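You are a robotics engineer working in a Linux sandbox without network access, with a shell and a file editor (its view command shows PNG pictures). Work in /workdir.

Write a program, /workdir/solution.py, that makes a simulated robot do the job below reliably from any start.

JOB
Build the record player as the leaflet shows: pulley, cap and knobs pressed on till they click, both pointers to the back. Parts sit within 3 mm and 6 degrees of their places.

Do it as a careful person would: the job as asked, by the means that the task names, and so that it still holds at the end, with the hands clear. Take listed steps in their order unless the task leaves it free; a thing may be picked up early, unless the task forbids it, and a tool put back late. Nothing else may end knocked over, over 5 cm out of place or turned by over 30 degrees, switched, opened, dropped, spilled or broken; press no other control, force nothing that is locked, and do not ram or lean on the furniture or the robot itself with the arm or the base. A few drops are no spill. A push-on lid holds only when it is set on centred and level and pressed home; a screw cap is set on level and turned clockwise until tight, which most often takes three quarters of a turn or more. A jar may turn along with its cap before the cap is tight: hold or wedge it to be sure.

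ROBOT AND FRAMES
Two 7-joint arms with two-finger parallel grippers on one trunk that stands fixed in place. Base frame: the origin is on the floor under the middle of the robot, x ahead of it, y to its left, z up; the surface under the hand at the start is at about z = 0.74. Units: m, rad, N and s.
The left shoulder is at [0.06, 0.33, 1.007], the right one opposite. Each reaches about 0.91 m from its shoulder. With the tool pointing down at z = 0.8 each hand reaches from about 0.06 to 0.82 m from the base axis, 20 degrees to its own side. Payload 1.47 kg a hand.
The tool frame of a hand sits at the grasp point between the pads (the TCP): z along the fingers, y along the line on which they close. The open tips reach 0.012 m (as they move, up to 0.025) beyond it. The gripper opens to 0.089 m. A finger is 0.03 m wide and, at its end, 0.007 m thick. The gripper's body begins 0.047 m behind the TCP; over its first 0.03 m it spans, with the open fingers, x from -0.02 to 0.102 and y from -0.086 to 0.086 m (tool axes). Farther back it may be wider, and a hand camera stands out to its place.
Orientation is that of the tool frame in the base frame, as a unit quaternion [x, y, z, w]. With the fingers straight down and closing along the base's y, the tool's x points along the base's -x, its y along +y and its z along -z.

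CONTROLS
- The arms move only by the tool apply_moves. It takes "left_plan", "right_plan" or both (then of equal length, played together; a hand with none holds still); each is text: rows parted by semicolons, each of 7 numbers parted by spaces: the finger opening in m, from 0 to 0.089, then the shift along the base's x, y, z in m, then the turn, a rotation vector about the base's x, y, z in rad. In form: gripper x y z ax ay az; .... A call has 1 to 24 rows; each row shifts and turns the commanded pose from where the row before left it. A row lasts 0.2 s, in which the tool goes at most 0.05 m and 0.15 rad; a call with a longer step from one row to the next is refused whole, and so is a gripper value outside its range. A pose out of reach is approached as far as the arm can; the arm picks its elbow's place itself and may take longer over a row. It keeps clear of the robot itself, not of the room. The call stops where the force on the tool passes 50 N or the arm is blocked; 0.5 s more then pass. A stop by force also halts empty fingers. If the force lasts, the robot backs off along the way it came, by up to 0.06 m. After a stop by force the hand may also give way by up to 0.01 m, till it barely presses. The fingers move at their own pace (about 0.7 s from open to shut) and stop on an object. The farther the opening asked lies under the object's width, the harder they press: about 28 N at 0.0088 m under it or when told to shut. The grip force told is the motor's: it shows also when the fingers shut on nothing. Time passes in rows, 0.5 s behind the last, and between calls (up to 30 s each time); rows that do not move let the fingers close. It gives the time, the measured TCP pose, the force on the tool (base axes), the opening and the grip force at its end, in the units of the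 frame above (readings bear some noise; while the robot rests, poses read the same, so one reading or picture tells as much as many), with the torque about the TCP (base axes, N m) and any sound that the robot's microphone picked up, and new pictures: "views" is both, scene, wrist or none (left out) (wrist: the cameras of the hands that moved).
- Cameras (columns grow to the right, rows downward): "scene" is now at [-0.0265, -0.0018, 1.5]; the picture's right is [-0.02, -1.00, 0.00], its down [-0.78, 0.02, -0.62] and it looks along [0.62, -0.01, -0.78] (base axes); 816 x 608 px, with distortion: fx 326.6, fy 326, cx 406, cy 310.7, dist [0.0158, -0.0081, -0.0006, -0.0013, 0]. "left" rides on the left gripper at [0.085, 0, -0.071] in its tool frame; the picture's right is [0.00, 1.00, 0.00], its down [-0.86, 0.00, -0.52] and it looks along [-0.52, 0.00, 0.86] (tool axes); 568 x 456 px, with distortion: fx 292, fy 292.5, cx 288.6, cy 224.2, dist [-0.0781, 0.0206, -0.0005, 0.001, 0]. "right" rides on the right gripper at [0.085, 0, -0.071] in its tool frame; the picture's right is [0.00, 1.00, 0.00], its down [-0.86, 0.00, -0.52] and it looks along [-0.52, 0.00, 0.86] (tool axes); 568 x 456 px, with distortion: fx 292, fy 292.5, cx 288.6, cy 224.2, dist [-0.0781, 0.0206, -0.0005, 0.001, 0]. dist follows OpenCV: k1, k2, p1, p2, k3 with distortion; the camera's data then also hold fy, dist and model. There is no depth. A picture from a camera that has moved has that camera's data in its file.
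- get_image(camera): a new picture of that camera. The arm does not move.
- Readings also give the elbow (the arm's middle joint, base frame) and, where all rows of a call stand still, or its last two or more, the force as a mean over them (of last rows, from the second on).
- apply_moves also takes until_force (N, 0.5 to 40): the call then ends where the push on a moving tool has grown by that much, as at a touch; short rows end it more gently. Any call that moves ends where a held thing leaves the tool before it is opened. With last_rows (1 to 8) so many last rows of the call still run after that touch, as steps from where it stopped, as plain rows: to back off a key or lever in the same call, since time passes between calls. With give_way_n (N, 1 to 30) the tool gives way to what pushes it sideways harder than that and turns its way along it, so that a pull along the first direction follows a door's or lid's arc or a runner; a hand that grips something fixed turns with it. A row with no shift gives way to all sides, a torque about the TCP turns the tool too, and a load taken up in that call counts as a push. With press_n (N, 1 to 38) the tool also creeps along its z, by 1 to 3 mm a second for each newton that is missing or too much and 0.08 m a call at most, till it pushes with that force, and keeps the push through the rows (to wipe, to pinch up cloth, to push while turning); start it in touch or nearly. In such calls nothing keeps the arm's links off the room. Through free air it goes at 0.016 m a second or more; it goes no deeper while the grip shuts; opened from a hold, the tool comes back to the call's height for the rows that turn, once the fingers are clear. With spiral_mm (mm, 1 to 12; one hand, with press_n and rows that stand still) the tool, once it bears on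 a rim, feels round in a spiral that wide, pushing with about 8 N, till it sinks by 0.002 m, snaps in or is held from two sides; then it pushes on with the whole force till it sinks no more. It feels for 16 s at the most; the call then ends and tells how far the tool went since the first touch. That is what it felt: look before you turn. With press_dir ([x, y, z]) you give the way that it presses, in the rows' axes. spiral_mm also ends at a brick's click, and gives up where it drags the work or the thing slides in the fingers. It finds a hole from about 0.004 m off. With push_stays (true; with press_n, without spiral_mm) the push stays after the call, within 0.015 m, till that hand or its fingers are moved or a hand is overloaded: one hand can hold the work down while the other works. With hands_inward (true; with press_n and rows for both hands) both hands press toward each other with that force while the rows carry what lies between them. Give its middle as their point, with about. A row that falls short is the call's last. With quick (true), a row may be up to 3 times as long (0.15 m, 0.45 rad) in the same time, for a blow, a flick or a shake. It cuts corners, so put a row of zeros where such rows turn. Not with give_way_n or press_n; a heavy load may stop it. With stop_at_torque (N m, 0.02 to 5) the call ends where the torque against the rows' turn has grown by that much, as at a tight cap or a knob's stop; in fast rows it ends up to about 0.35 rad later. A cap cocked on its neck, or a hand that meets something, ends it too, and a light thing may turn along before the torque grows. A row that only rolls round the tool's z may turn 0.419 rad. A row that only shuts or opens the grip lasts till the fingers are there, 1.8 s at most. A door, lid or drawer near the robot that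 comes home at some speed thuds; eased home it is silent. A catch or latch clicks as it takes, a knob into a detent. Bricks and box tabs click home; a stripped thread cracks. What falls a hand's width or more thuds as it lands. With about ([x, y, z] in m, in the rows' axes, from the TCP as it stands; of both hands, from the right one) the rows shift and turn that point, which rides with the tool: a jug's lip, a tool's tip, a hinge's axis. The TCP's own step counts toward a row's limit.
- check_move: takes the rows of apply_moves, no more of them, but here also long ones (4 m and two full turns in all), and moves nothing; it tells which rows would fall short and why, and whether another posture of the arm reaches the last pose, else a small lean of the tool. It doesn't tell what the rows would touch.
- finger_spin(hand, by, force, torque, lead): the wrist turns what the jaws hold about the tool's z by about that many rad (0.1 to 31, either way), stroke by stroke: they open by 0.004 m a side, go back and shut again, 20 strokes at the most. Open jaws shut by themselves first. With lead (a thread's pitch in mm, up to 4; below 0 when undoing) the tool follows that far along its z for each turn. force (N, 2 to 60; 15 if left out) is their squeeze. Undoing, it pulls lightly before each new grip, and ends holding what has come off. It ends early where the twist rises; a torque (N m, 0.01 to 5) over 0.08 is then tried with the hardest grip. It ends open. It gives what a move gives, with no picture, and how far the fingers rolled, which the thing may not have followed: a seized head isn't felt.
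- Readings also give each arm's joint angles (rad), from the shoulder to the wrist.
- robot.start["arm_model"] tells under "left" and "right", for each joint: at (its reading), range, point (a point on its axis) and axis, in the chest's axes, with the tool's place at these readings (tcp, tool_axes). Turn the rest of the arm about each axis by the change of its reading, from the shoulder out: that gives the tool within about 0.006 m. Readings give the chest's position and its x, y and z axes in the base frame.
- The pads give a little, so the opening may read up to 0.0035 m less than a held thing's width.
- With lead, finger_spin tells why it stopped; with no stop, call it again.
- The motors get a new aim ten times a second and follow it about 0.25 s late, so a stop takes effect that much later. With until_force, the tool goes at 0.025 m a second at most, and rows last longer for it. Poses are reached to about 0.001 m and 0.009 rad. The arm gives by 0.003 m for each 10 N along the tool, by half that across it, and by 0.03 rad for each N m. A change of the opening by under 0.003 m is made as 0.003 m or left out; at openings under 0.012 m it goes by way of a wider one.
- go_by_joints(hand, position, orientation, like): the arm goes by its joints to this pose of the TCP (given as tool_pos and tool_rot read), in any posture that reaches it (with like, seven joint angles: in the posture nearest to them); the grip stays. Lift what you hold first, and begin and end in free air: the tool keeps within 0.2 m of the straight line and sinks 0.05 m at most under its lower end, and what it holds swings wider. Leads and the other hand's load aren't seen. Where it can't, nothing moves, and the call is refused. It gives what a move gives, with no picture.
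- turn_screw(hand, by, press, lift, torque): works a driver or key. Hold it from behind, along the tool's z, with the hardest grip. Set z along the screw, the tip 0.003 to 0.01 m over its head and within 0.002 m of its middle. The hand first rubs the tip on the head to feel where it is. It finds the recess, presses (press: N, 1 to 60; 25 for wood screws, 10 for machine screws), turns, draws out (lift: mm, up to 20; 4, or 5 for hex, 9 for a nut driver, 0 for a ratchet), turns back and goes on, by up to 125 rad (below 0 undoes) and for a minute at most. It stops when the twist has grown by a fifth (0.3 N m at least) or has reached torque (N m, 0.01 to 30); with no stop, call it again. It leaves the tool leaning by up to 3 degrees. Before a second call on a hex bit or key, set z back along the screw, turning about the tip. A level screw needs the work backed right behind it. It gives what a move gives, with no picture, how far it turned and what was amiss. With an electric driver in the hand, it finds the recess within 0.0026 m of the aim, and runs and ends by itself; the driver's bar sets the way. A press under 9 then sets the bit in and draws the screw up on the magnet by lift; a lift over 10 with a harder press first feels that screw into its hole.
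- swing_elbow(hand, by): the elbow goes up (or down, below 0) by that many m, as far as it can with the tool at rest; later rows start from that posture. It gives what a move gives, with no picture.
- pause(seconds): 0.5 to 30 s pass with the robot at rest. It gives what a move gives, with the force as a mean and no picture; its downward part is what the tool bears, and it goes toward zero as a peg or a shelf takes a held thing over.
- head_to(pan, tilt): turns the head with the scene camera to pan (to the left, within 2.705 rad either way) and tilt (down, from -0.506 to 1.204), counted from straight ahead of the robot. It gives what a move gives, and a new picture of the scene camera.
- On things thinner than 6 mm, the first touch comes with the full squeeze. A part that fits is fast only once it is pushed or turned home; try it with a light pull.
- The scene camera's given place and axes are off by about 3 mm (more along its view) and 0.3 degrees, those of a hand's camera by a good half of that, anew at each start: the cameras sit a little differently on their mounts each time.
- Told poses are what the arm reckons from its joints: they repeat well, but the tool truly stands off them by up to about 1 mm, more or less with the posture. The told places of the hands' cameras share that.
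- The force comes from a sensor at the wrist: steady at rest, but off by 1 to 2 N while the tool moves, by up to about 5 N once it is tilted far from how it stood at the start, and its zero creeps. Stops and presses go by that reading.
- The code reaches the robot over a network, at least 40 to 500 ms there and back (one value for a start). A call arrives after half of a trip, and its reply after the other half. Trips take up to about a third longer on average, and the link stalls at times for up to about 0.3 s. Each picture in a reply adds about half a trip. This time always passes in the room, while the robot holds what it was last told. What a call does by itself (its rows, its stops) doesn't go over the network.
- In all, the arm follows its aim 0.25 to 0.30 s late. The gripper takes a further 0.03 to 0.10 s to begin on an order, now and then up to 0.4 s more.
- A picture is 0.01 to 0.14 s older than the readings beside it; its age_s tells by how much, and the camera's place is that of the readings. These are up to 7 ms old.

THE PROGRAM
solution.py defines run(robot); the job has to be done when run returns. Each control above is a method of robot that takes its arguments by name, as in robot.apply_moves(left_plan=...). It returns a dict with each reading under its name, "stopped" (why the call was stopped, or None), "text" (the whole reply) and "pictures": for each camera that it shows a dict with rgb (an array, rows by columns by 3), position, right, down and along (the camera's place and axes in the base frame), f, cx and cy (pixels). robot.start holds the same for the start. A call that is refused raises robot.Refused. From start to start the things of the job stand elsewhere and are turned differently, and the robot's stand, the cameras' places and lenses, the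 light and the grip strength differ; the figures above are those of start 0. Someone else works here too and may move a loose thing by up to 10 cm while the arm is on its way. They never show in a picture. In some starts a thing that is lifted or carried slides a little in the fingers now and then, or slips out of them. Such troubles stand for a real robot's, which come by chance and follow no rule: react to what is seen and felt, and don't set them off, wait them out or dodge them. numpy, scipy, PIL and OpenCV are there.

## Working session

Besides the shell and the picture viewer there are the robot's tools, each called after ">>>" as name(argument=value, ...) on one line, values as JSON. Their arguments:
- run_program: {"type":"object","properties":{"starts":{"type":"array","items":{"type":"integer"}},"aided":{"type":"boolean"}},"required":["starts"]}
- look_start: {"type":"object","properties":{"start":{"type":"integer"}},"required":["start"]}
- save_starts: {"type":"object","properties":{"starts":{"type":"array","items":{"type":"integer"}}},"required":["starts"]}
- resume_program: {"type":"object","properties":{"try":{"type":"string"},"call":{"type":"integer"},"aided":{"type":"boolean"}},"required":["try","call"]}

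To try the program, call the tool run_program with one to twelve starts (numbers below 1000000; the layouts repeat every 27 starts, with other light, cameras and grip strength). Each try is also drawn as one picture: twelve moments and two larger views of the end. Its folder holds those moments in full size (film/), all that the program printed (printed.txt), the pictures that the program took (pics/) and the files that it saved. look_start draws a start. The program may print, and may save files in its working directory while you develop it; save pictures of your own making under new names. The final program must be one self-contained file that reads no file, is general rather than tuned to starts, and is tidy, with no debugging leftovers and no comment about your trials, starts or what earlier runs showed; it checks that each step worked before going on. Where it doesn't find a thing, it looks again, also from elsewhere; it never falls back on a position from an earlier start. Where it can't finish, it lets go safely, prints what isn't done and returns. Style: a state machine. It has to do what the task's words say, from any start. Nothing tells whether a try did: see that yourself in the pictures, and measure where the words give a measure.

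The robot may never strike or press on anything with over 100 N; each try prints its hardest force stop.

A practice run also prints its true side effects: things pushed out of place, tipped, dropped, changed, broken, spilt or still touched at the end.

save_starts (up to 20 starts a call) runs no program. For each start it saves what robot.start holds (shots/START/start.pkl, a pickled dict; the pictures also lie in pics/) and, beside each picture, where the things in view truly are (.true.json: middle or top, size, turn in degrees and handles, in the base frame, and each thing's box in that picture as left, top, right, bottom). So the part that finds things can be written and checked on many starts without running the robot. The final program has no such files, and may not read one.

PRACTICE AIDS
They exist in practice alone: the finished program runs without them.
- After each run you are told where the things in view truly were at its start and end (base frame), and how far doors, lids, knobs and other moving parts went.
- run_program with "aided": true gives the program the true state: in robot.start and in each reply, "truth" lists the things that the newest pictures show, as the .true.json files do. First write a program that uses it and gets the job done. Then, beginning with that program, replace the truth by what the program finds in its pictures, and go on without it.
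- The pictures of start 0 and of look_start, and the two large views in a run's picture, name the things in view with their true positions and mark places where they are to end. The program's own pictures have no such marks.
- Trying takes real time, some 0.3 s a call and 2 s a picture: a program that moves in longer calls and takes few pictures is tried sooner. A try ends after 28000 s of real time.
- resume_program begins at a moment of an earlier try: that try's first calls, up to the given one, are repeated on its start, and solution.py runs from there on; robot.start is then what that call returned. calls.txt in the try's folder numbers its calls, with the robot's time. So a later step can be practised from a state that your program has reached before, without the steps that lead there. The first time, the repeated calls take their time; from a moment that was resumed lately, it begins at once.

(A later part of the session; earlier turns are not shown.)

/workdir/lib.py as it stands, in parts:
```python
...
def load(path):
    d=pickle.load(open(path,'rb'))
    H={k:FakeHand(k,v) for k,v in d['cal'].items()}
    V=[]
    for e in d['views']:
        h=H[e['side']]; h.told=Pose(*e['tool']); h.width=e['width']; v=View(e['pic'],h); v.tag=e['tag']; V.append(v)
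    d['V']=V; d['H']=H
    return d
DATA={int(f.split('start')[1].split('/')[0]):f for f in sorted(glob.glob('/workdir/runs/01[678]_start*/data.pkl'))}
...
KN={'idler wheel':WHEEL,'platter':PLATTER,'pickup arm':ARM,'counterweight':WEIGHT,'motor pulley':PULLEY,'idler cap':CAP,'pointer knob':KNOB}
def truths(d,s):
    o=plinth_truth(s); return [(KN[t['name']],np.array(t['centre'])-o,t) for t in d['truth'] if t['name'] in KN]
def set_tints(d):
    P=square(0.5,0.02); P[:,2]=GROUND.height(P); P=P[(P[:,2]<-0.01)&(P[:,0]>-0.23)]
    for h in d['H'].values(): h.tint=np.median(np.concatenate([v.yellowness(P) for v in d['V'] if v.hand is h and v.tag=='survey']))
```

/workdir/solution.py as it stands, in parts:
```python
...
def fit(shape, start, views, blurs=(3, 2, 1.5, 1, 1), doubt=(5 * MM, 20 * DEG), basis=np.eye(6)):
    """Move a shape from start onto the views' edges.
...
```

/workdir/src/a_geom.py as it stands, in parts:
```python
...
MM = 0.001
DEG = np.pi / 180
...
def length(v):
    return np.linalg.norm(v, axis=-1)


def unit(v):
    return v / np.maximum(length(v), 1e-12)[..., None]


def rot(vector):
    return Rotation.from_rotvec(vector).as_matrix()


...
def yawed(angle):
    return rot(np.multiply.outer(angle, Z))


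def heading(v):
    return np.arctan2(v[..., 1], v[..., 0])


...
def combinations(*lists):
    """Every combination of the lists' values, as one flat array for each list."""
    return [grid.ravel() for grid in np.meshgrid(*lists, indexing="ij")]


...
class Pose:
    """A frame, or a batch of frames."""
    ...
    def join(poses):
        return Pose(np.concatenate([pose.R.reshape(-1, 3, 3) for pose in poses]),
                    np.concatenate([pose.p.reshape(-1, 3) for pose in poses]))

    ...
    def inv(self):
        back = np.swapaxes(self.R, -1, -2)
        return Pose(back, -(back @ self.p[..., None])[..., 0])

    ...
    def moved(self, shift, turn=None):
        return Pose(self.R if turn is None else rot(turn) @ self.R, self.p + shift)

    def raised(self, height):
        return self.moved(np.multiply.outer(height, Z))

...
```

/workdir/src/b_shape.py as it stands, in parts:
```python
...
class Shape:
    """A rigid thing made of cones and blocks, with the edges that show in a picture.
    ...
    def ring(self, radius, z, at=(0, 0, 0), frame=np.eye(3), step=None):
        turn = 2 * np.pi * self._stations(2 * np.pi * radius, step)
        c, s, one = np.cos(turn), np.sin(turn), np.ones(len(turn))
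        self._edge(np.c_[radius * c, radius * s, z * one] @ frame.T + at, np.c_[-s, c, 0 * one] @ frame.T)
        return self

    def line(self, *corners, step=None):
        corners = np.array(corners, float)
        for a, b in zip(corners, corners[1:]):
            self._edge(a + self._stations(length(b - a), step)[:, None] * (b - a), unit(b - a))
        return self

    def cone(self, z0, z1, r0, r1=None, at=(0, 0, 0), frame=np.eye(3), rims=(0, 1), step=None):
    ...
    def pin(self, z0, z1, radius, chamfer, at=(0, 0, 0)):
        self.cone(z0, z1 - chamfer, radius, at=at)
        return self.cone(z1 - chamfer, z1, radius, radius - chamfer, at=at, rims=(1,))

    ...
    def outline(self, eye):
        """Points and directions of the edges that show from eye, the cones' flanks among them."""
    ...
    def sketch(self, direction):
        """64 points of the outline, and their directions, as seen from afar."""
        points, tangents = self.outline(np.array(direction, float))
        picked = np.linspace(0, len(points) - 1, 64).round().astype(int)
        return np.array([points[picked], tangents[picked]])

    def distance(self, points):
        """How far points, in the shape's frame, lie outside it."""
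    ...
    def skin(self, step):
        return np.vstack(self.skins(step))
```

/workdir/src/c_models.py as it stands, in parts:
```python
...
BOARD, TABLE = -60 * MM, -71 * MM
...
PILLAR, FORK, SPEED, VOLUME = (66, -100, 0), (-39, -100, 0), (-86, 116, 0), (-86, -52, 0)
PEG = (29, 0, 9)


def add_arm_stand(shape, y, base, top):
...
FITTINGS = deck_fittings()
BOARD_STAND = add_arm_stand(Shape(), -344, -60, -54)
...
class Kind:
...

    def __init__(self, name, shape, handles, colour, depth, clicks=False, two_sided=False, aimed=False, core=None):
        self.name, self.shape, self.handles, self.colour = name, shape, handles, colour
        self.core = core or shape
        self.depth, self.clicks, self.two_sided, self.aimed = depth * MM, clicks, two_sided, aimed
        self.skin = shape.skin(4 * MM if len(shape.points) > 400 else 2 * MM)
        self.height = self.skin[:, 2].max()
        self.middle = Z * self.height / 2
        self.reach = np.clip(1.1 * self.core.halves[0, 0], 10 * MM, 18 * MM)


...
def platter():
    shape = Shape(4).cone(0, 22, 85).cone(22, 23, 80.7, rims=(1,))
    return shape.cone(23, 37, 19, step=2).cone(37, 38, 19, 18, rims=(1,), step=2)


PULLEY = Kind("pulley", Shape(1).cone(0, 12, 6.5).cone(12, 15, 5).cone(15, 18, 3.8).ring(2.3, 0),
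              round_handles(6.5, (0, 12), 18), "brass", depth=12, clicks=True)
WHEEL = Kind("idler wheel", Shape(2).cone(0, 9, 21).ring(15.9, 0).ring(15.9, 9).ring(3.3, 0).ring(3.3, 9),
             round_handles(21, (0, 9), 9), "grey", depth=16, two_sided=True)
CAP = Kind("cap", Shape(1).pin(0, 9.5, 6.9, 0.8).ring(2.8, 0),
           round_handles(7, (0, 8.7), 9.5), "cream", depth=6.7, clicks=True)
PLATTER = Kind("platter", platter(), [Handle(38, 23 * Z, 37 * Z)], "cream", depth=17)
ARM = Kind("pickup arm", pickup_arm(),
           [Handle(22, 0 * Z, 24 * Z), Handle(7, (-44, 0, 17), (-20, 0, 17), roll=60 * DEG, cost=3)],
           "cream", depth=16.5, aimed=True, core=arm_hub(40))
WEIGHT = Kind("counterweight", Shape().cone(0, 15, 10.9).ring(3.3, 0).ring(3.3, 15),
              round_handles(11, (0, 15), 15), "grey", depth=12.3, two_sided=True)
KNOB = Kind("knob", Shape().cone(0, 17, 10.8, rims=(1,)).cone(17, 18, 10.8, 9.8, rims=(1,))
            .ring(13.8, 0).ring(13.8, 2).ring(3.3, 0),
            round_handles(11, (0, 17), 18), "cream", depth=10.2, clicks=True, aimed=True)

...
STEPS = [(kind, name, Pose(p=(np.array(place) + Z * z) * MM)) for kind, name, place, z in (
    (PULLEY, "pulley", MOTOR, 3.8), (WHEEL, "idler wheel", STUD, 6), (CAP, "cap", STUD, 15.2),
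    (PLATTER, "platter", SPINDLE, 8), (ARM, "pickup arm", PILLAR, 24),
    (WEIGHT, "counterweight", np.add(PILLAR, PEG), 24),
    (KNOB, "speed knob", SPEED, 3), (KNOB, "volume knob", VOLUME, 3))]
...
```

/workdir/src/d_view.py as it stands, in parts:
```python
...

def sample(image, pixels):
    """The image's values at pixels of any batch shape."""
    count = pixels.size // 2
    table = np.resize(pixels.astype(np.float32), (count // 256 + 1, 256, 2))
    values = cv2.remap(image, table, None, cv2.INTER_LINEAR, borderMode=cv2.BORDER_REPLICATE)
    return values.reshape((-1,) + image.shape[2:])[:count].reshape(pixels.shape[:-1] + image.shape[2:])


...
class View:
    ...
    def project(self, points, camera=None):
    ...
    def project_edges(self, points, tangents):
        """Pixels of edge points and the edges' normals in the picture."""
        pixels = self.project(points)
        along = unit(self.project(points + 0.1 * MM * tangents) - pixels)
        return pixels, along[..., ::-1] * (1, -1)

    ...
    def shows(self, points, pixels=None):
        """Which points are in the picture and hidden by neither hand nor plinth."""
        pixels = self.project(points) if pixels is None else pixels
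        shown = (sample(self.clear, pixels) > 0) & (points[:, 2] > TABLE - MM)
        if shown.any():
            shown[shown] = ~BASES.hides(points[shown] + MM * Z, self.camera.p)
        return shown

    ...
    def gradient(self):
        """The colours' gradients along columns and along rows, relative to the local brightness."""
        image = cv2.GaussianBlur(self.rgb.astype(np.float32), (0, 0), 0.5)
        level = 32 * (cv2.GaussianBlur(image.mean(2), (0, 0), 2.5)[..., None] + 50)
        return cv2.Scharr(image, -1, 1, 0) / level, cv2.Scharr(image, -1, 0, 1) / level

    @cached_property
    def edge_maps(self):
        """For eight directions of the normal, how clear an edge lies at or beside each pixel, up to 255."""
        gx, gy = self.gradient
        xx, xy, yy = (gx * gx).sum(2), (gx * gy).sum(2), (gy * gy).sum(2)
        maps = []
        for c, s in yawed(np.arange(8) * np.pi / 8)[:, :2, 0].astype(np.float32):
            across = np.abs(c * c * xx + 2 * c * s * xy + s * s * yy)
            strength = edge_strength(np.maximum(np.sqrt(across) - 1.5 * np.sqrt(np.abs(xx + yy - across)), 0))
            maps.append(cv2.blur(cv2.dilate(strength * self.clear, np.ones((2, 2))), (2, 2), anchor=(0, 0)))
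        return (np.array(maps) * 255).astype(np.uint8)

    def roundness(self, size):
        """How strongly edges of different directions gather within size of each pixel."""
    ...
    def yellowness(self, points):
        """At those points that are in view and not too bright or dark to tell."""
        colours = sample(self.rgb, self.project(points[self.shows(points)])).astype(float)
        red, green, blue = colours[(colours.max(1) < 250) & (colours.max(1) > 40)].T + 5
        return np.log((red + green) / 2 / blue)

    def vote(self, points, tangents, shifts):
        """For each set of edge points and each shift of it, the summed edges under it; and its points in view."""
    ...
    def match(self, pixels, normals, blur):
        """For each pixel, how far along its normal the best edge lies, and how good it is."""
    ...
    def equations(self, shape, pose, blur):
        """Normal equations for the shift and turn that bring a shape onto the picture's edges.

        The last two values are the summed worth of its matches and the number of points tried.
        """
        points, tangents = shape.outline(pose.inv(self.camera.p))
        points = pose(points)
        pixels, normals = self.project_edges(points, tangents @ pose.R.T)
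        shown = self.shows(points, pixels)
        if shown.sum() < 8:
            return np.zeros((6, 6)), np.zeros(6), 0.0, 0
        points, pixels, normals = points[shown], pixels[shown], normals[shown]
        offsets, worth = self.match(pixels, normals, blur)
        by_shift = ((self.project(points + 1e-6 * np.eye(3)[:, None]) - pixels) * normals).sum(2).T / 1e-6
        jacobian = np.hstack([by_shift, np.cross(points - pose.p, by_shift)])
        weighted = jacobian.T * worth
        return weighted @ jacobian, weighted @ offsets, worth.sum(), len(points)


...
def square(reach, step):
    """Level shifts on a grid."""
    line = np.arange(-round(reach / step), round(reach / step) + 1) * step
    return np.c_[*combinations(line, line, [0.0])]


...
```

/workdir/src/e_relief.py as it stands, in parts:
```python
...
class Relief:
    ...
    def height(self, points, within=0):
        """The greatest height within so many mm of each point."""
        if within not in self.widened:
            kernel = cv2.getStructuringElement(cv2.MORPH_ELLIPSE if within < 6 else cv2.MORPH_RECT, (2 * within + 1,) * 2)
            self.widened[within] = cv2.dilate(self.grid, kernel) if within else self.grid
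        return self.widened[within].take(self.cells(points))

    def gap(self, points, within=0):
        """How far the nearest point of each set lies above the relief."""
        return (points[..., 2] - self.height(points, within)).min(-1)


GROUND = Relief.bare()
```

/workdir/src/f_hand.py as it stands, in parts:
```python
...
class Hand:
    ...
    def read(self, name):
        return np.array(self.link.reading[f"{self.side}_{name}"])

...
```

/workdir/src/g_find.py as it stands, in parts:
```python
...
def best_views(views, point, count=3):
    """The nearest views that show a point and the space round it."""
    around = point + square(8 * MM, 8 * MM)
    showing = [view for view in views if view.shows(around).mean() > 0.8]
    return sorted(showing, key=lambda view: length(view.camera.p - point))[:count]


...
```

View /workdir/v/a.png

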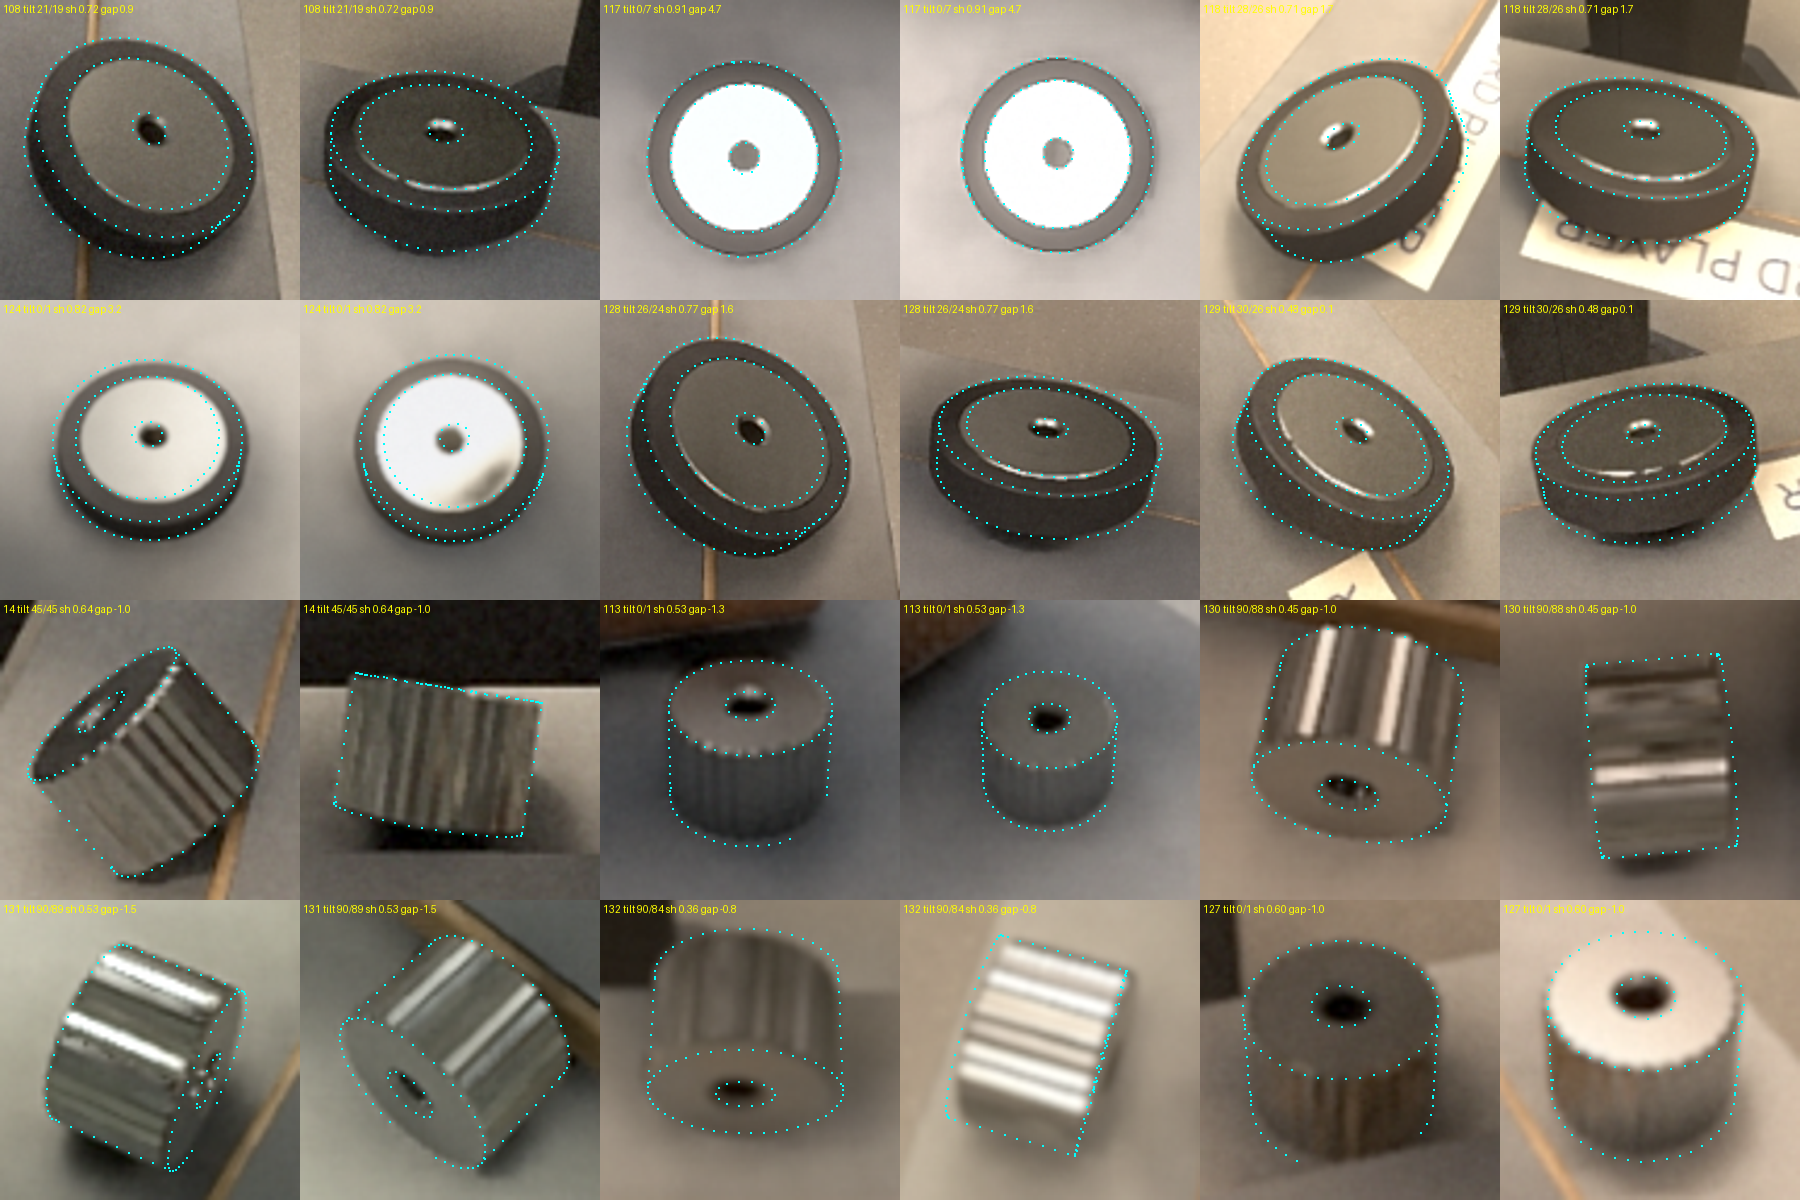

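```bash
cd /workdir && cat > t11.py <<'EOF'
from lib import *
from collections import defaultdict
cv2.setNumThreads(1)
names=sys.argv[1:]
acc=defaultdict(list); Z0=defaultdict(list)
for s in DATA:
    d=load(DATA[s]); set_tints(d)
    for kind,c,t in truths(d,s):
        if t['name'] not in names or t['tilt']>0: continue
        V=[v for v in d['V'] if v.tag=='close '+t['name'] and length(v.camera.p-c)<0.3 and v.shows(c[None]+0.005*Z)[0]]
        V=best_views(V,c,2)
        if len(V)<2: continue
        z=BOARD if c[2]-kind.height/2>-0.065 else TABLE
        pose,sh,n=fit(kind.shape,Pose(p=(c[0],c[1],z)),V,(3,2,1.5,1.5),(3*MM,3*MM,1e-5,1e-5,1e-5,1e-5))
        if sh<0.35: continue
        fr=fit(kind.shape,pose,V,(1.5,1,1))[0]; Z0[kind.name].append((fr.p[2]-z,fr.tilt/DEG,length(fr(kind.middle)[:2]-pose.p[:2]),sh))
        for v in V:
            P,Tn=kind.shape.outline(pose.inv(v.camera.p)); W=pose(P); px,n=v.project_edges(W,Tn); ok=v.shows(W)
            off,w=v.match(px,n,1.8); r=length(P[:,:2]); rad=P*(1,1,0)/r[:,None]
            jr=((v.project(W+1e-4*rad)-px)*n).sum(1)/0.1; jz=((v.project(W+1e-4*Z)-px)*n).sum(1)/0.1
            for k in np.where(ok)[0]:
                key=(kind.name,round(r[k]*1e3,1),round(P[k,2]*1e3,1)) if abs(Tn[k,2])<0.1 else (kind.name,round(r[k]*1e3,0),-1)
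                acc[key].append((jr[k],jz[k],off[k],w[k]))
for key in sorted(acc):
    A=np.array(acc[key]); w=np.sqrt(A[:,3]); J=np.vstack([A[:,:2]*w[:,None],np.eye(2)]); x=np.linalg.lstsq(J,np.r_[A[:,2]*w,0,0],rcond=None)[0]
    print(key,len(A),'dr %.2f dz %.2f worth %.2f rms %.2f'%(*x,A[:,3].mean(),np.sqrt(np.average((A[:,:2]@x-A[:,2])**2,weights=A[:,3]))))
for k,v in Z0.items(): v=np.array(v)*(1e3,1,1e3,1); print(k,len(v),v.mean(0),v.std(0),v.max(0))
EOF
export OMP_NUM_THREADS=1 OPENBLAS_NUM_THREADS=1; (python3 t11.py 'idler wheel' platter > o0.txt 2>&1 &  python3 t11.py counterweight 'idler cap' 'pointer knob' > o1.txt 2>&1; wait); cat o0.txt o1.txt
```

```text
('idler wheel', np.float64(3.3), np.float64(9.0)) 420 dr -0.21 dz 0.54 worth 0.68 rms 1.07
('idler wheel', np.float64(15.9), np.float64(9.0)) 2100 dr 0.35 dz 0.72 worth 0.65 rms 1.05
('idler wheel', np.float64(21.0), -1) 404 dr 0.22 dz 0.00 worth 0.62 rms 0.96
('idler wheel', np.float64(21.0), np.float64(0.0)) 1191 dr 0.14 dz 0.54 worth 0.75 rms 0.99
('idler wheel', np.float64(21.0), np.float64(9.0)) 2772 dr 0.37 dz 0.53 worth 0.61 rms 0.98
('platter', np.float64(18.0), -1) 83 dr 0.07 dz 0.07 worth 0.04 rms 0.96
('platter', np.float64(18.0), np.float64(38.0)) 2736 dr 0.34 dz -0.52 worth 0.70 rms 0.96
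('platter', np.float64(19.0), -1) 685 dr -0.01 dz 0.00 worth 0.79 rms 0.92
('platter', np.float64(19.0), np.float64(23.0)) 1387 dr -0.18 dz 0.77 worth 0.62 rms 0.85
('platter', np.float64(19.0), np.float64(37.0)) 2880 dr 0.16 dz -0.96 worth 0.83 rms 0.76
('platter', np.float64(80.7), np.float64(23.0)) 6096 dr -0.42 dz -0.38 worth 0.78 rms 0.78
('platter', np.float64(85.0), -1) 480 dr -0.28 dz -0.00 worth 0.75 rms 0.92
('platter', np.float64(85.0), np.float64(0.0)) 1242 dr -0.50 dz -1.60 worth 0.32 rms 1.39
('platter', np.float64(85.0), np.float64(22.0)) 6432 dr -0.29 dz -0.99 worth 0.63 rms 0.87
idler wheel 21 [3.0578 1.7931 0.4673 0.7661] [1.2004 1.5152 0.2372 0.0653] [7.1048 8.17   0.8831 0.8357]
platter 24 [-1.5308  0.1332  0.1032  0.7916] [0.4479 0.052  0.1935 0.0478] [0.108  0.2046 1.0285 0.8654]
('cap', np.float64(6.0), -1) 5 dr -0.16 dz -0.16 worth 0.18 rms 0.14
('cap', np.float64(6.1), np.float64(9.5)) 1900 dr 0.34 dz 0.11 worth 0.67 rms 1.04
('cap', np.float64(6.9), np.float64(0.0)) 1157 dr 0.00 dz 0.37 worth 0.56 rms 0.64
('cap', np.float64(6.9), np.float64(8.7)) 2139 dr 0.16 dz -0.30 worth 0.90 rms 0.49
('cap', np.float64(7.0), -1) 995 dr 0.05 dz -0.74 worth 0.65 rms 0.57
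('counterweight', np.float64(3.3), np.float64(15.0)) 616 dr -0.06 dz -0.30 worth 0.83 rms 0.69
('counterweight', np.float64(10.9), np.float64(0.0)) 1035 dr 0.00 dz 0.46 worth 0.74 rms 0.51
('counterweight', np.float64(10.9), np.float64(15.0)) 2024 dr -0.35 dz -0.48 worth 0.67 rms 0.64
('counterweight', np.float64(11.0), -1) 880 dr -0.09 dz 0.00 worth 0.65 rms 0.84
('knob', np.float64(9.8), np.float64(18.0)) 4009 dr 0.26 dz 0.22 worth 0.55 rms 1.01
('knob', np.float64(10.0), -1) 196 dr 0.05 dz 0.05 worth 0.14 rms 0.93
('knob', np.float64(10.8), np.float64(17.0)) 4349 dr -0.00 dz -0.00 worth 0.76 rms 0.56
('knob', np.float64(11.0), -1) 2139 dr 0.02 dz 0.00 worth 0.64 rms 0.69
('knob', np.float64(13.8), np.float64(0.0)) 3633 dr 0.15 dz 1.57 worth 0.70 rms 0.64
('knob', np.float64(13.8), np.float64(2.0)) 3665 dr 0.21 dz 0.06 worth 0.80 rms 0.48
counterweight 22 [-1.4321  1.6018  0.3802  0.7017] [0.4308 0.893  0.2323 0.0588] [-0.1328  4.6354  1.2656  0.8516]
cap 25 [0.8491 2.1868 0.244  0.716 ] [1.1612 1.0053 0.169  0.0378] [5.2838 4.8624 0.5466 0.8204]
knob 49 [0.8313 0.6968 0.2632 0.6756] [0.5414 0.504  0.1624 0.1151] [2.2268 2.7932 0.9827 0.8163]
```

```bash
cd /workdir && python3 - <<'EOF'
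s=open('src/c_models.py').read()
s=s.replace('''    shape = Shape(4).cone(0, 22, 85).cone(22, 23, 80.7, rims=(1,))
    return shape.cone(23, 37, 19, step=2).cone(37, 38, 19, 18, rims=(1,), step=2)''','''    shape = Shape(4).cone(0, 21, 84.7).cone(21, 22.6, 80.3, rims=(1,))
    return shape.cone(23.5, 36.2, 19.1, step=2).cone(36.2, 37.7, 19.1, 18.2, rims=(1,), step=2)''')
s=s.replace("Shape(1).cone(0, 12, 6.5).cone(12, 15, 5).cone(15, 18, 3.8).ring(2.3, 0),","Shape(1).cone(0, 12, 6.5).cone(12, 15, 5, rims=(1,)).cone(15, 18, 3.8, rims=(1,)).ring(2.3, 0),")
s=s.replace("Shape(2).cone(0, 9, 21).ring(15.9, 0).ring(15.9, 9).ring(3.3, 0).ring(3.3, 9)","Shape(2).cone(0.5, 9.2, 21.4).ring(16.3, 9.6).ring(3.1, 9.6)")
s=s.replace("Shape(1).pin(0, 9.5, 6.9, 0.8).ring(2.8, 0)","Shape(1).pin(0.2, 9.4, 7, 0.8).ring(2.8, 0)")
s=s.replace("Shape().cone(0, 15, 10.9).ring(3.3, 0).ring(3.3, 15)","Shape().cone(0.3, 14.7, 10.75).ring(3.2, 0.2).ring(3.2, 14.8)")
s=s.replace(".ring(13.8, 0).ring(13.8, 2).ring(3.3, 0)",".ring(14, 1.9).ring(3.3, 0)")
open('src/c_models.py','w').write(s)
EOF
export OMP_NUM_THREADS=1 OPENBLAS_NUM_THREADS=1; (python3 t11.py 'idler wheel' platter > o0.txt 2>&1 &  python3 t11.py counterweight 'idler cap' 'pointer knob' > o1.txt 2>&1; wait); cat o0.txt o1.txt | sed 's/np.float64//g'
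```

```text
('idler wheel', (3.1), (9.6)) 420 dr -0.03 dz -0.20 worth 0.80 rms 0.88
('idler wheel', (16.3), (9.6)) 2142 dr 0.19 dz -0.01 worth 0.84 rms 0.79
('idler wheel', (21.0), -1) 324 dr 0.15 dz -0.00 worth 0.71 rms 0.84
('idler wheel', (21.4), (0.5)) 1203 dr 0.17 dz 0.36 worth 0.82 rms 0.77
('idler wheel', (21.4), (9.2)) 2814 dr 0.21 dz 0.06 worth 0.76 rms 0.79
('platter', (18.2), (37.7)) 2736 dr 0.31 dz -0.25 worth 0.74 rms 0.98
('platter', (19.0), -1) 672 dr -0.14 dz 0.21 worth 0.82 rms 0.74
('platter', (19.1), (23.5)) 1386 dr -0.29 dz 0.61 worth 0.62 rms 0.76
('platter', (19.1), (36.2)) 2507 dr 0.12 dz -0.21 worth 0.92 rms 0.55
('platter', (80.0), -1) 96 dr -0.27 dz -0.00 worth 0.71 rms 0.63
('platter', (80.3), (22.6)) 6048 dr -0.23 dz 0.11 worth 0.89 rms 0.60
('platter', (84.7), (0.0)) 1234 dr -0.45 dz -1.31 worth 0.35 rms 1.38
('platter', (84.7), (21.0)) 6384 dr -0.19 dz -0.14 worth 0.77 rms 0.84
('platter', (85.0), -1) 400 dr -0.21 dz 0.00 worth 0.81 rms 0.80
idler wheel 21 [1.1277 0.7192 0.1656 0.8639] [0.7695 0.3309 0.0955 0.0614] [3.4171 1.599  0.3753 0.9248]
platter 24 [-0.3309  0.1031  0.0317  0.8031] [0.4628 0.0452 0.042  0.0315] [1.3548 0.2004 0.2086 0.8637]
('cap', (6.2), (9.4)) 1950 dr 0.31 dz 0.05 worth 0.70 rms 1.04
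('cap', (7.0), -1) 1000 dr -0.04 dz -0.66 worth 0.65 rms 0.54
('cap', (7.0), (0.2)) 1189 dr -0.08 dz 0.11 worth 0.56 rms 0.64
('cap', (7.0), (8.6)) 2190 dr 0.08 dz -0.29 worth 0.91 rms 0.48
('counterweight', (3.2), (14.8)) 616 dr -0.02 dz -0.05 worth 0.87 rms 0.72
('counterweight', (10.7), (0.3)) 12 dr 0.12 dz 0.43 worth 0.74 rms 0.66
('counterweight', (10.7), (14.7)) 44 dr -0.45 dz 0.07 worth 0.69 rms 0.40
('counterweight', (10.8), (0.3)) 998 dr 0.12 dz 0.34 worth 0.76 rms 0.47
('counterweight', (10.8), (14.7)) 1936 dr -0.23 dz -0.08 worth 0.73 rms 0.59
('counterweight', (11.0), -1) 880 dr 0.01 dz 0.00 worth 0.66 rms 0.84
('knob', (9.8), (18.0)) 4009 dr 0.26 dz 0.21 worth 0.55 rms 1.01
('knob', (10.0), -1) 196 dr 0.02 dz 0.02 worth 0.13 rms 1.00
('knob', (10.8), (17.0)) 4349 dr 0.00 dz -0.02 worth 0.76 rms 0.56
('knob', (11.0), -1) 2139 dr 0.02 dz -0.00 worth 0.64 rms 0.69
('knob', (14.0), (1.9)) 3756 dr 0.03 dz 0.15 worth 0.82 rms 0.47
counterweight 22 [-0.5603  1.2581  0.1949  0.7332] [0.4517 0.4056 0.1277 0.0566] [0.4899 2.2098 0.4998 0.8759]
cap 25 [0.3787 1.5803 0.1748 0.7303] [0.8915 0.8883 0.1393 0.0369] [3.4834 3.4689 0.5843 0.8376]
knob 49 [0.4451 0.4591 0.1904 0.6836] [0.5204 0.3166 0.2209 0.1184] [1.5307 2.1604 1.3745 0.8255]
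```

```bash
cd /workdir && python3 - <<'EOF'
s=open('src/c_models.py').read()
s=s.replace("cone(0, 21, 84.7).cone(21, 22.6, 80.3, rims=(1,))","cone(0, 20.9, 84.5).cone(20.9, 22.7, 80.1, rims=(1,))")
s=s.replace("cone(0.5, 9.2, 21.4).ring(16.3, 9.6).ring(3.1, 9.6)","cone(0.8, 9.2, 21.6).ring(16.5, 9.6).ring(3.1, 9.5)")
s=s.replace("Shape().cone(0.3, 14.7, 10.75)","Shape().cone(0.5, 14.6, 10.7)")
s=s.replace('''PEG = (29, 0, 9)
''','''PEG = (29, 0, 9)
LABEL = np.c_[*combinations((-198, -178), (-45, 45), [-60])] * MM
''')
s=s.replace('''def __init__(self, name, shape, handles, colour, depth, clicks=False, two_sided=False, aimed=False, core=None):
        self.name, self.shape, self.handles, self.colour = name, shape, handles, colour
        self.core = core or shape
''','''def __init__(self, name, shape, handles, depth, tilts=(), clicks=False, aimed=False, core=None):
        self.name, self.shape, self.handles, self.core = name, shape, handles, core or shape
''')
s=s.replace("self.depth, self.clicks, self.two_sided, self.aimed = depth * MM, clicks, two_sided, aimed","self.depth, self.tilts, self.clicks, self.aimed = depth * MM, np.array(tilts) * DEG, clicks, aimed")
s=s.replace('''        self.height = self.skin[:, 2].max()
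        self.middle = Z * self.height / 2
        self.reach = np.clip(1.1 * self.core.halves[0, 0], 10 * MM, 18 * MM)
''','''        self.height, self.radius = self.skin[:, 2].max(), shape.halves[0, 0]
        self.middle = Z * self.height / 2
''')
s=s.replace('"brass", depth=12, clicks=True','depth=12, tilts=(40, 90, 180), clicks=True').replace('"grey", depth=16, two_sided=True','depth=16, tilts=(15, 28)')
s=s.replace('"cream", depth=6.7, clicks=True','depth=6.7, tilts=(40, 90, 180), clicks=True').replace('"cream", depth=17','depth=17').replace('"cream", depth=16.5','depth=16.5')
s=s.replace('"grey", depth=12.3, two_sided=True','depth=12.3, tilts=(42, 90)').replace('"cream", depth=10.2,','depth=10.2, tilts=(38, 90, 180),')
open('src/c_models.py','w').write(s)
s=open('src/d_view.py').read()
s=s.replace('''        return cv2.Scharr(image, -1, 1, 0) / level, cv2.Scharr(image, -1, 0, 1) / level
''','''        return cv2.Scharr(image, -1, 1, 0) / level, cv2.Scharr(image, -1, 0, 1) / level

    @cached_property
    def printed(self):
        """Where the picture shows the board's label, whose letters must not be taken for edges of a part."""
        mask = np.zeros(self.rgb.shape[:2], np.uint8)
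        points = np.linspace(LABEL[::2], LABEL[1::2], 12).reshape(-1, 3)
        points = points[self.shows(points)]
        if len(points):
            cv2.fillConvexPoly(mask, cv2.convexHull(self.project(points).round().astype(np.int32)), 1)
        return mask
''')
s=s.replace("        return (np.array(maps) * 255).astype(np.uint8)","        return (np.where(self.printed, CHANCE, np.array(maps)) * 255).astype(np.uint8)")
s=s.replace('''        offsets, worth = self.match(pixels, normals, blur)
''','''        offsets, worth = self.match(pixels, normals, blur)
        worth = np.where(sample(self.printed, pixels), CHANCE * worth, worth)
''')
s=s.replace('''def sample(image''','''CHANCE = 0.3


def sample(image''')
open('src/d_view.py','w').write(s)
EOF
cat > src/g_find.py <<'EOF'


# ----------------------------------------------------------- finding parts

class Part:
    """A part and where it is; merit tells how well the pictures bear that out."""

    def __init__(self, kind, pose, merit=0.0):
        self.kind, self.pose, self.merit = kind, pose, merit
        self.middle = pose(kind.middle)

    def runs_into(self, shape, pose):
        return shape.distance((pose.inv @ self.pose)(self.kind.skin)).min() < -2 * MM

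    def overlaps(self, other):
        return self.runs_into(other.kind.shape, other.pose) or other.runs_into(self.kind.shape, self.pose)


@lru_cache(maxsize=None)
def stances(kind):
    """The ways in which a part may lie on level ground, with its middle over the origin."""
    if kind is ARM:
        yaw, roll = combinations(np.arange(0, 360, 10) * DEG, np.array([0, 45, -45, 90, -90, 180]) * DEG)
        turns = yawed(yaw) @ rot(np.outer(roll, X))
    else:
        yaw, tilt = combinations(np.arange(0, 360, 15) * DEG, kind.tilts)
        turns = np.vstack([[np.eye(3)], (yawed(yaw) @ rot(np.outer(tilt, Y)))[(tilt < np.pi) | (yaw == 0)]])
    poses = Pose(turns, -turns @ kind.middle)
    return poses.raised(-poses(kind.core.skin(2 * MM))[..., 2].min(1))


def spots(views, area, size, ground):
    """Places in an area, given by its lowest and highest x and y, where the views show something compact."""
    x, y = np.meshgrid(*(np.arange(low, high, 3 * MM) for low, high in area), indexing="ij")
    points = np.c_[x.ravel(), y.ravel(), 0 * x.ravel()]
    points[:, 2] = ground.height(points) + 1.5 * size
    total, weights = np.zeros(len(points)), np.full(len(points), 0.2)
    for view in views:
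        pixels = view.project(points)
        weight = view.shows(points, pixels) * (0.32 / length(points - view.camera.p)) ** 4
        total, weights = total + weight * sample(view.roundness(size), pixels), weights + weight
    strength = (total / weights).reshape(x.shape)
    return points[((strength == cv2.dilate(strength, np.ones((7, 7)))) & (strength > 0.4)).ravel()]


def best_views(views, point, count=3):
    """The nearest views that show a point and the space round it."""
    around = point + square(8 * MM, 8 * MM)
    showing = [view for view in views if view.shows(around).mean() > 0.8]
    return sorted(showing, key=lambda view: length(view.camera.p - point))[:count]


def guesses(shape, poses, views, reach, count):
    """Those of the poses, shifted by up to reach, that have the most edges under them, with their shares."""
    step = max(0.005 * length(views[0].camera.p - poses.p[0]), reach / 10)
    shifts, votes, shown = square(reach, step), 0, 0
    for view in views:
        directions = (4 * unit(poses.inv(view.camera.p))).round()
        sketches = np.array([shape.sketch(tuple(direction)) for direction in directions])
        more_votes, more_shown = view.vote(poses(sketches[:, 0]), Pose(poses.R)(sketches[:, 1]), shifts)
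        votes, shown = votes + more_votes, shown + more_shown
    shares = votes.max(1) / np.maximum(shown, 48 * len(views))
    return [(shares[k], poses[k].moved(shifts[votes[k].argmax()])) for k in np.argsort(-shares)[:count]]


def support(kind, pose, ground):
    """The height of the ground under a part, at its lowest and at its highest."""
    heights = ground.height(pose(kind.middle + 1.2 * (kind.skin - kind.middle)))
    return heights.min(), heights.max()


def appraise(kind, pose, views, blurs, doubt):
    """Fit a part to the views. Its merit is the length of its edges, in mm, that is matched beyond chance."""
    pose, share, count = fit(kind.shape, pose, views, blurs, doubt)
    part = Part(kind, pose, (share - CHANCE) * count * kind.shape.step / max(len(views), 1.5))
    part.share = share
    return part


def settle(kind, pose, views, ground):
    """The best fit from a guess: at rest on level ground if the views allow that, else leaning."""
    if kind is ARM:
        pose = fit(kind.core, pose, views, (2, 1.5, 1), (2 * MM, 10 * DEG))[0]
        turns = Pose(rot(np.c_[*combinations([0], np.arange(-9, 10, 1.5) * DEG, np.arange(-8, 9) * DEG)]))
        pose = guesses(kind.shape, pose @ turns, views, MM, 1)[0][1]
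    free = appraise(kind, pose, views, (2, 1.5, 1, 1), np.r_[3 * MM, 3 * MM, MM, np.full(3, 10 * DEG)])
    low, high = support(kind, free.pose, ground)
    free.merit *= np.clip(1.5 - abs(ground.gap(free.pose(kind.skin))) / (5 * MM), 0, 1)
    if kind is ARM:
        return free
    free.merit *= 0.9 if high > low else 0.6
    tilt = np.round(free.pose.tilt / (90 * DEG)) * 90 * DEG
    if abs(tilt - free.pose.tilt) > 20 * DEG:
        return free
    turn = yawed(heading(free.pose.axis)) @ rot(tilt * Y)
    pose = Pose(turn, free.middle - turn @ kind.middle)
    level = ground.height(free.middle)
    pose = pose.raised(level + (kind.radius if tilt == 90 * DEG else kind.middle[2]) - free.middle[2])
    resting = appraise(kind, pose, views, (2, 1.5, 1, 1), (3 * MM, 3 * MM, 1e-6, 1e-6, 1e-6, 10 * DEG))
    resting.merit *= ground.gap(resting.pose(kind.skin)) > -4 * MM
    return max(free, resting, key=lambda part: part.merit)


def brassy(part, views):
    """Whether a part looks like brass, against the grey of the board."""
    inner = part.pose(part.kind.middle + 0.7 * (part.kind.core.skin(2 * MM) - part.kind.middle))
    tints = np.concatenate([view.yellowness(inner) - view.hand.tint for view in views])
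    return len(tints) > 10 and np.median(tints) > 0.42


def candidates(kinds, views, area, ground):
    """Every likely fit of these kinds of part in an area."""
    found = []
    for size in (6 * MM, 12 * MM):
        for spot in spots(views, area, size, ground):
            near = best_views(views, spot)
            levels = np.unique(ground.height(spot + square(0.02, 0.01)))
            for kind in kinds:
                if not near or (kind.radius > 15 * MM) != (size > 10 * MM):
                    continue
                poses = Pose.join([stances(kind).moved((spot[0], spot[1], level)) for level in levels])
                for share, pose in guesses(kind.core, poses, near, min(1.2 * kind.radius + 3 * MM, 20 * MM), 3):
                    if share > CHANCE + 0.08 and brassy(Part(kind, pose), near) == (kind is PULLEY):
                        found.append(settle(kind, pose, near, ground))
    return found


def choose(found, wanted, others):
    """The best fits that keep clear of each other, of the other parts and of the fittings: one for each wanted kind."""
    chosen, wanted = [], list(wanted)
    for part in sorted(found, key=lambda part: -part.merit):
        if (part.merit > 0 and part.kind in wanted and not any(part.overlaps(other) for other in others + chosen)
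                and not any(part.runs_into(shape, Pose()) for shape in (FITTINGS, BOARD_STAND))):
            chosen.append(part)
            wanted.remove(part.kind)
    return chosen
EOF
cat > t8.py <<'EOF'
from lib import *
cv2.setNumThreads(1)
ALL=[k for k,_,_ in STEPS]; rows=[]
def err(p,T):
    c=p.pose(np.array([-0.06,0,0.0125])) if p.kind is ARM else p.middle
    return min([(length(c-t[1])*1e3,t[2]['tilt']) for t in T if t[0] is p.kind]+[(999,0)])
for s in list(DATA)[int(sys.argv[1])::2]:
    d=load(DATA[s]); set_tints(d); T=truths(d,s); V=[v for v in d['V'] if v.tag=='survey']; t0=time.time()
    F=candidates(set(ALL),V,((-0.232,0.2),(-0.58,0.58)),GROUND); t1=time.time()-t0
    C=choose(F,ALL,[]); rest=choose(F,ALL,C)
    for tag,L in(('first',C),('rest',rest)):
        for p in L: rows.append((s,'survey',tag,p.kind.name,*err(p,T),p.pose.tilt/DEG,p.merit,p.share,p.middle,t1))
    if len(sys.argv)>2:
      V=[v for v in d['V'] if v.tag.startswith('close')]
      for kind,c,t in T:
        W=[v for v in V if v.tag=='close '+t['name'] and length(v.project(c)-v.centre)<70 and length(v.camera.p-c)<0.37][:2]
        if len(W)<2: continue
        r=0.11 if kind is ARM else 0.05; t0=time.time()
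        out=[p for p in C if np.abs(p.middle-c)[:2].max()>r]
        F=candidates(set(ALL),W,((max(c[0]-r,-0.232),c[0]+r),(c[1]-r,c[1]+r)),GROUND); t1=time.time()-t0
        K=choose(F,ALL,out)
        if not any(p.kind is kind and err(p,[(kind,c,t)])[0]<10 for p in K): rows.append((s,'close','missed',kind.name,0,t['tilt'],0,0,0,c,t1))
        for p in K: rows.append((s,'close','target' if p.kind is kind and err(p,[(kind,c,t)])[0]<10 else 'other',p.kind.name,*err(p,T),p.pose.tilt/DEG,p.merit,p.share,p.middle,t1))
pickle.dump(rows,open('rows%s.pkl'%sys.argv[1],'wb'))
EOF
cat > t9.py <<'EOF'
from lib import *
rows=pickle.load(open('rows0.pkl','rb'))+pickle.load(open('rows1.pkl','rb'))
pc=lambda a:np.percentile(a,(0,10,50,100)).round(2).tolist() if len(a) else ''
f=lambda r:'   %s %s %s %s err %.1f tilt %d/%d merit %.0f share %.2f at %s'%(*r[:9],(r[9]*1e3).round())
for mode,tag in(('survey','first'),('close','target')):
  R0=[r for r in rows if r[1]==mode]
  if not R0: continue
  print('=====',mode,'time',pc([r[-1] for r in R0]))
  for kind in KN.values():
    R=[r for r in R0 if r[3]==kind.name]; lim=9 if kind is ARM else 4
    G=[r for r in R if r[2]==tag and r[4]<lim]; B=[r for r in R if r[4]>=lim]
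    print(kind.name,len(G),'err',pc([r[4] for r in G])[2:],'merit',pc([r[7] for r in G]),'share',pc([r[8] for r in G])[:3],'| false',len(B),pc([r[7] for r in B])[2:],pc([r[8] for r in B])[2:])
    for r in R:
        if r[2]=='missed' or r[2]==tag and (r[4]>=lim or abs(r[5]-r[6])>7 and abs(r[5]+r[6]-180)>7): print(f(r))
    if mode=='survey':
        for s in DATA:
            if sum(r[0]==s and r[2]==tag for r in R)<1+(kind is KNOB): print('   none',s)
EOF
cat > ev.sh <<'EOF'
export OMP_NUM_THREADS=1 OPENBLAS_NUM_THREADS=1; (python3 t8.py 0 $1 > o0.txt 2>&1 &  python3 t8.py 1 $1 > o1.txt 2>&1; wait); tail -5 o0.txt o1.txt; python3 t9.py
EOF
time bash ev.sh
```

```text
===== survey time [12.18, 12.6, 14.24, 17.23]
idler wheel 26 err [0.85, 2.17] merit [84.1, 100.74, 166.83, 200.24] share [0.57, 0.7, 0.81] | false 0  
platter 26 err [0.5, 1.53] merit [522.45, 603.2, 720.86, 913.17] share [0.69, 0.72, 0.78] | false 0  
pickup arm 26 err [4.81, 6.3] merit [122.72, 153.34, 193.57, 274.98] share [0.52, 0.54, 0.61] | false 3 [10.08, 42.46] [0.33, 0.39]
counterweight 24 err [0.7, 2.31] merit [22.03, 56.21, 72.74, 83.32] share [0.44, 0.73, 0.78] | false 4 [39.23, 43.75] [0.57, 0.59]
   131 survey first counterweight err 625.4 tilt 90/90 merit 35 share 0.54 at [-213.  154.  -60.]
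   130 survey first counterweight err 774.5 tilt 90/0 merit 44 share 0.59 at [-216.  319.  -64.]
pulley 19 err [1.13, 3.96] merit [5.04, 8.64, 14.13, 35.26] share [0.34, 0.37, 0.4] | false 14 [6.0, 12.13] [0.39, 0.48]
   11 survey first pulley err 4.5 tilt 90/0 merit 8 share 0.35 at [-221. -176.  -62.]
   110 survey first pulley err 302.0 tilt 90/36 merit 6 share 0.40 at [-90. 114.  11.]
   125 survey first pulley err 135.9 tilt 90/34 merit 5 share 0.38 at [-91. -53.  11.]
   109 survey first pulley err 3.2 tilt 90/43 merit 7 share 0.38 at [ 124. -437.  -62.]
   113 survey first pulley err 192.1 tilt 90/39 merit 5 share 0.38 at [-89. -52.  11.]
   124 survey first pulley err 214.0 tilt 90/35 merit 6 share 0.39 at [-90. 115.  11.]
   126 survey first pulley err 200.5 tilt 90/89 merit 12 share 0.48 at [  -5. -107.    7.]
   130 survey first pulley err 197.2 tilt 90/37 merit 7 share 0.41 at [-90. -52.  11.]
cap 24 err [0.65, 2.41] merit [36.02, 46.41, 50.03, 56.6] share [0.66, 0.67, 0.7] | false 4 [18.07, 19.02] [0.48, 0.53]
   14 survey first cap err 218.7 tilt 0/89 merit 17 share 0.53 at [ 4. 93.  7.]
   120 survey first cap err 415.9 tilt 86/89 merit 19 share 0.44 at [-67. 385. -53.]
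knob 49 err [0.54, 1.4] merit [18.54, 47.95, 83.65, 101.28] share [0.39, 0.56, 0.67] | false 6 [15.2, 39.33] [0.47, 0.59]
   131 survey first knob err 487.4 tilt 90/81 merit 15 share 0.47 at [-219. -333.  -59.]
   133 survey first knob err 323.1 tilt 0/90 merit 12 share 0.40 at [121. 381. -49.]
   134 survey first knob err 11.6 tilt 88/93 merit 39 share 0.59 at [-208.  182.  -50.]tail: option used in invalid context -- 5

real	3m13.484s
user	5m43.973s
sys	0m30.133s
```

```bash
cd /workdir && cat > t12.py <<'EOF'
from lib import *
# label size, and noise level of the cameras
sh=[Shape().line((-196,-38,-60),(-196,38,-60)),Shape().line((-180,-38,-60),(-180,38,-60)),Shape().line((-194,-43,-60),(-182,-43,-60),step=0.7),Shape().line((-194,43,-60),(-182,43,-60),step=0.7)]
out=[];N=[]
for s in (110,111,112,113,116,117,126,128,129,130,131,134):
    d=load(DATA[s]); V=best_views([v for v in d['V'] if v.tag=='survey'],np.array([-0.188,0,-0.06]),2); o=[]
    for k,S in enumerate(sh):
        a=[]
        for v in V:
            px,n=v.project_edges(S.points,S.tangents); off,w=v.match(px,n,2); e=np.eye(3)[k//2]
            j=((v.project(S.points+1e-3*e)-px)*n).sum(1); a+=list((off/j)[v.shows(S.points)])
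        o.append(np.median(a))
    out.append(o)
    for side in('left','right'):
        v=[v for v in d['V'] if v.tag=='survey' and v.hand.side==side][1]; gx,gy=v.gradient
        M=np.array([[1,1,1],[1,1,-2],[1,-1,0]])/np.sqrt([[3],[6],[2]])
        N.append(np.median(np.abs(gx[200:]@M.T),axis=(0,1))*1.48*np.sqrt(1))
print(np.median(out,0),np.std(out,0)); print(np.percentile(N,(0,25,50,75,100),axis=0).round(4))
EOF
python3 t12.py
```

```text
[ 0.533   1.1284  0.3453 -1.0404] [0.3423 0.242  0.4739 0.5312]
[[0.0061 0.0012 0.0011]
 [0.0073 0.0016 0.0016]
 [0.0089 0.002  0.0019]
 [0.0105 0.0026 0.0026]
 [0.019  0.0045 0.0042]]
```

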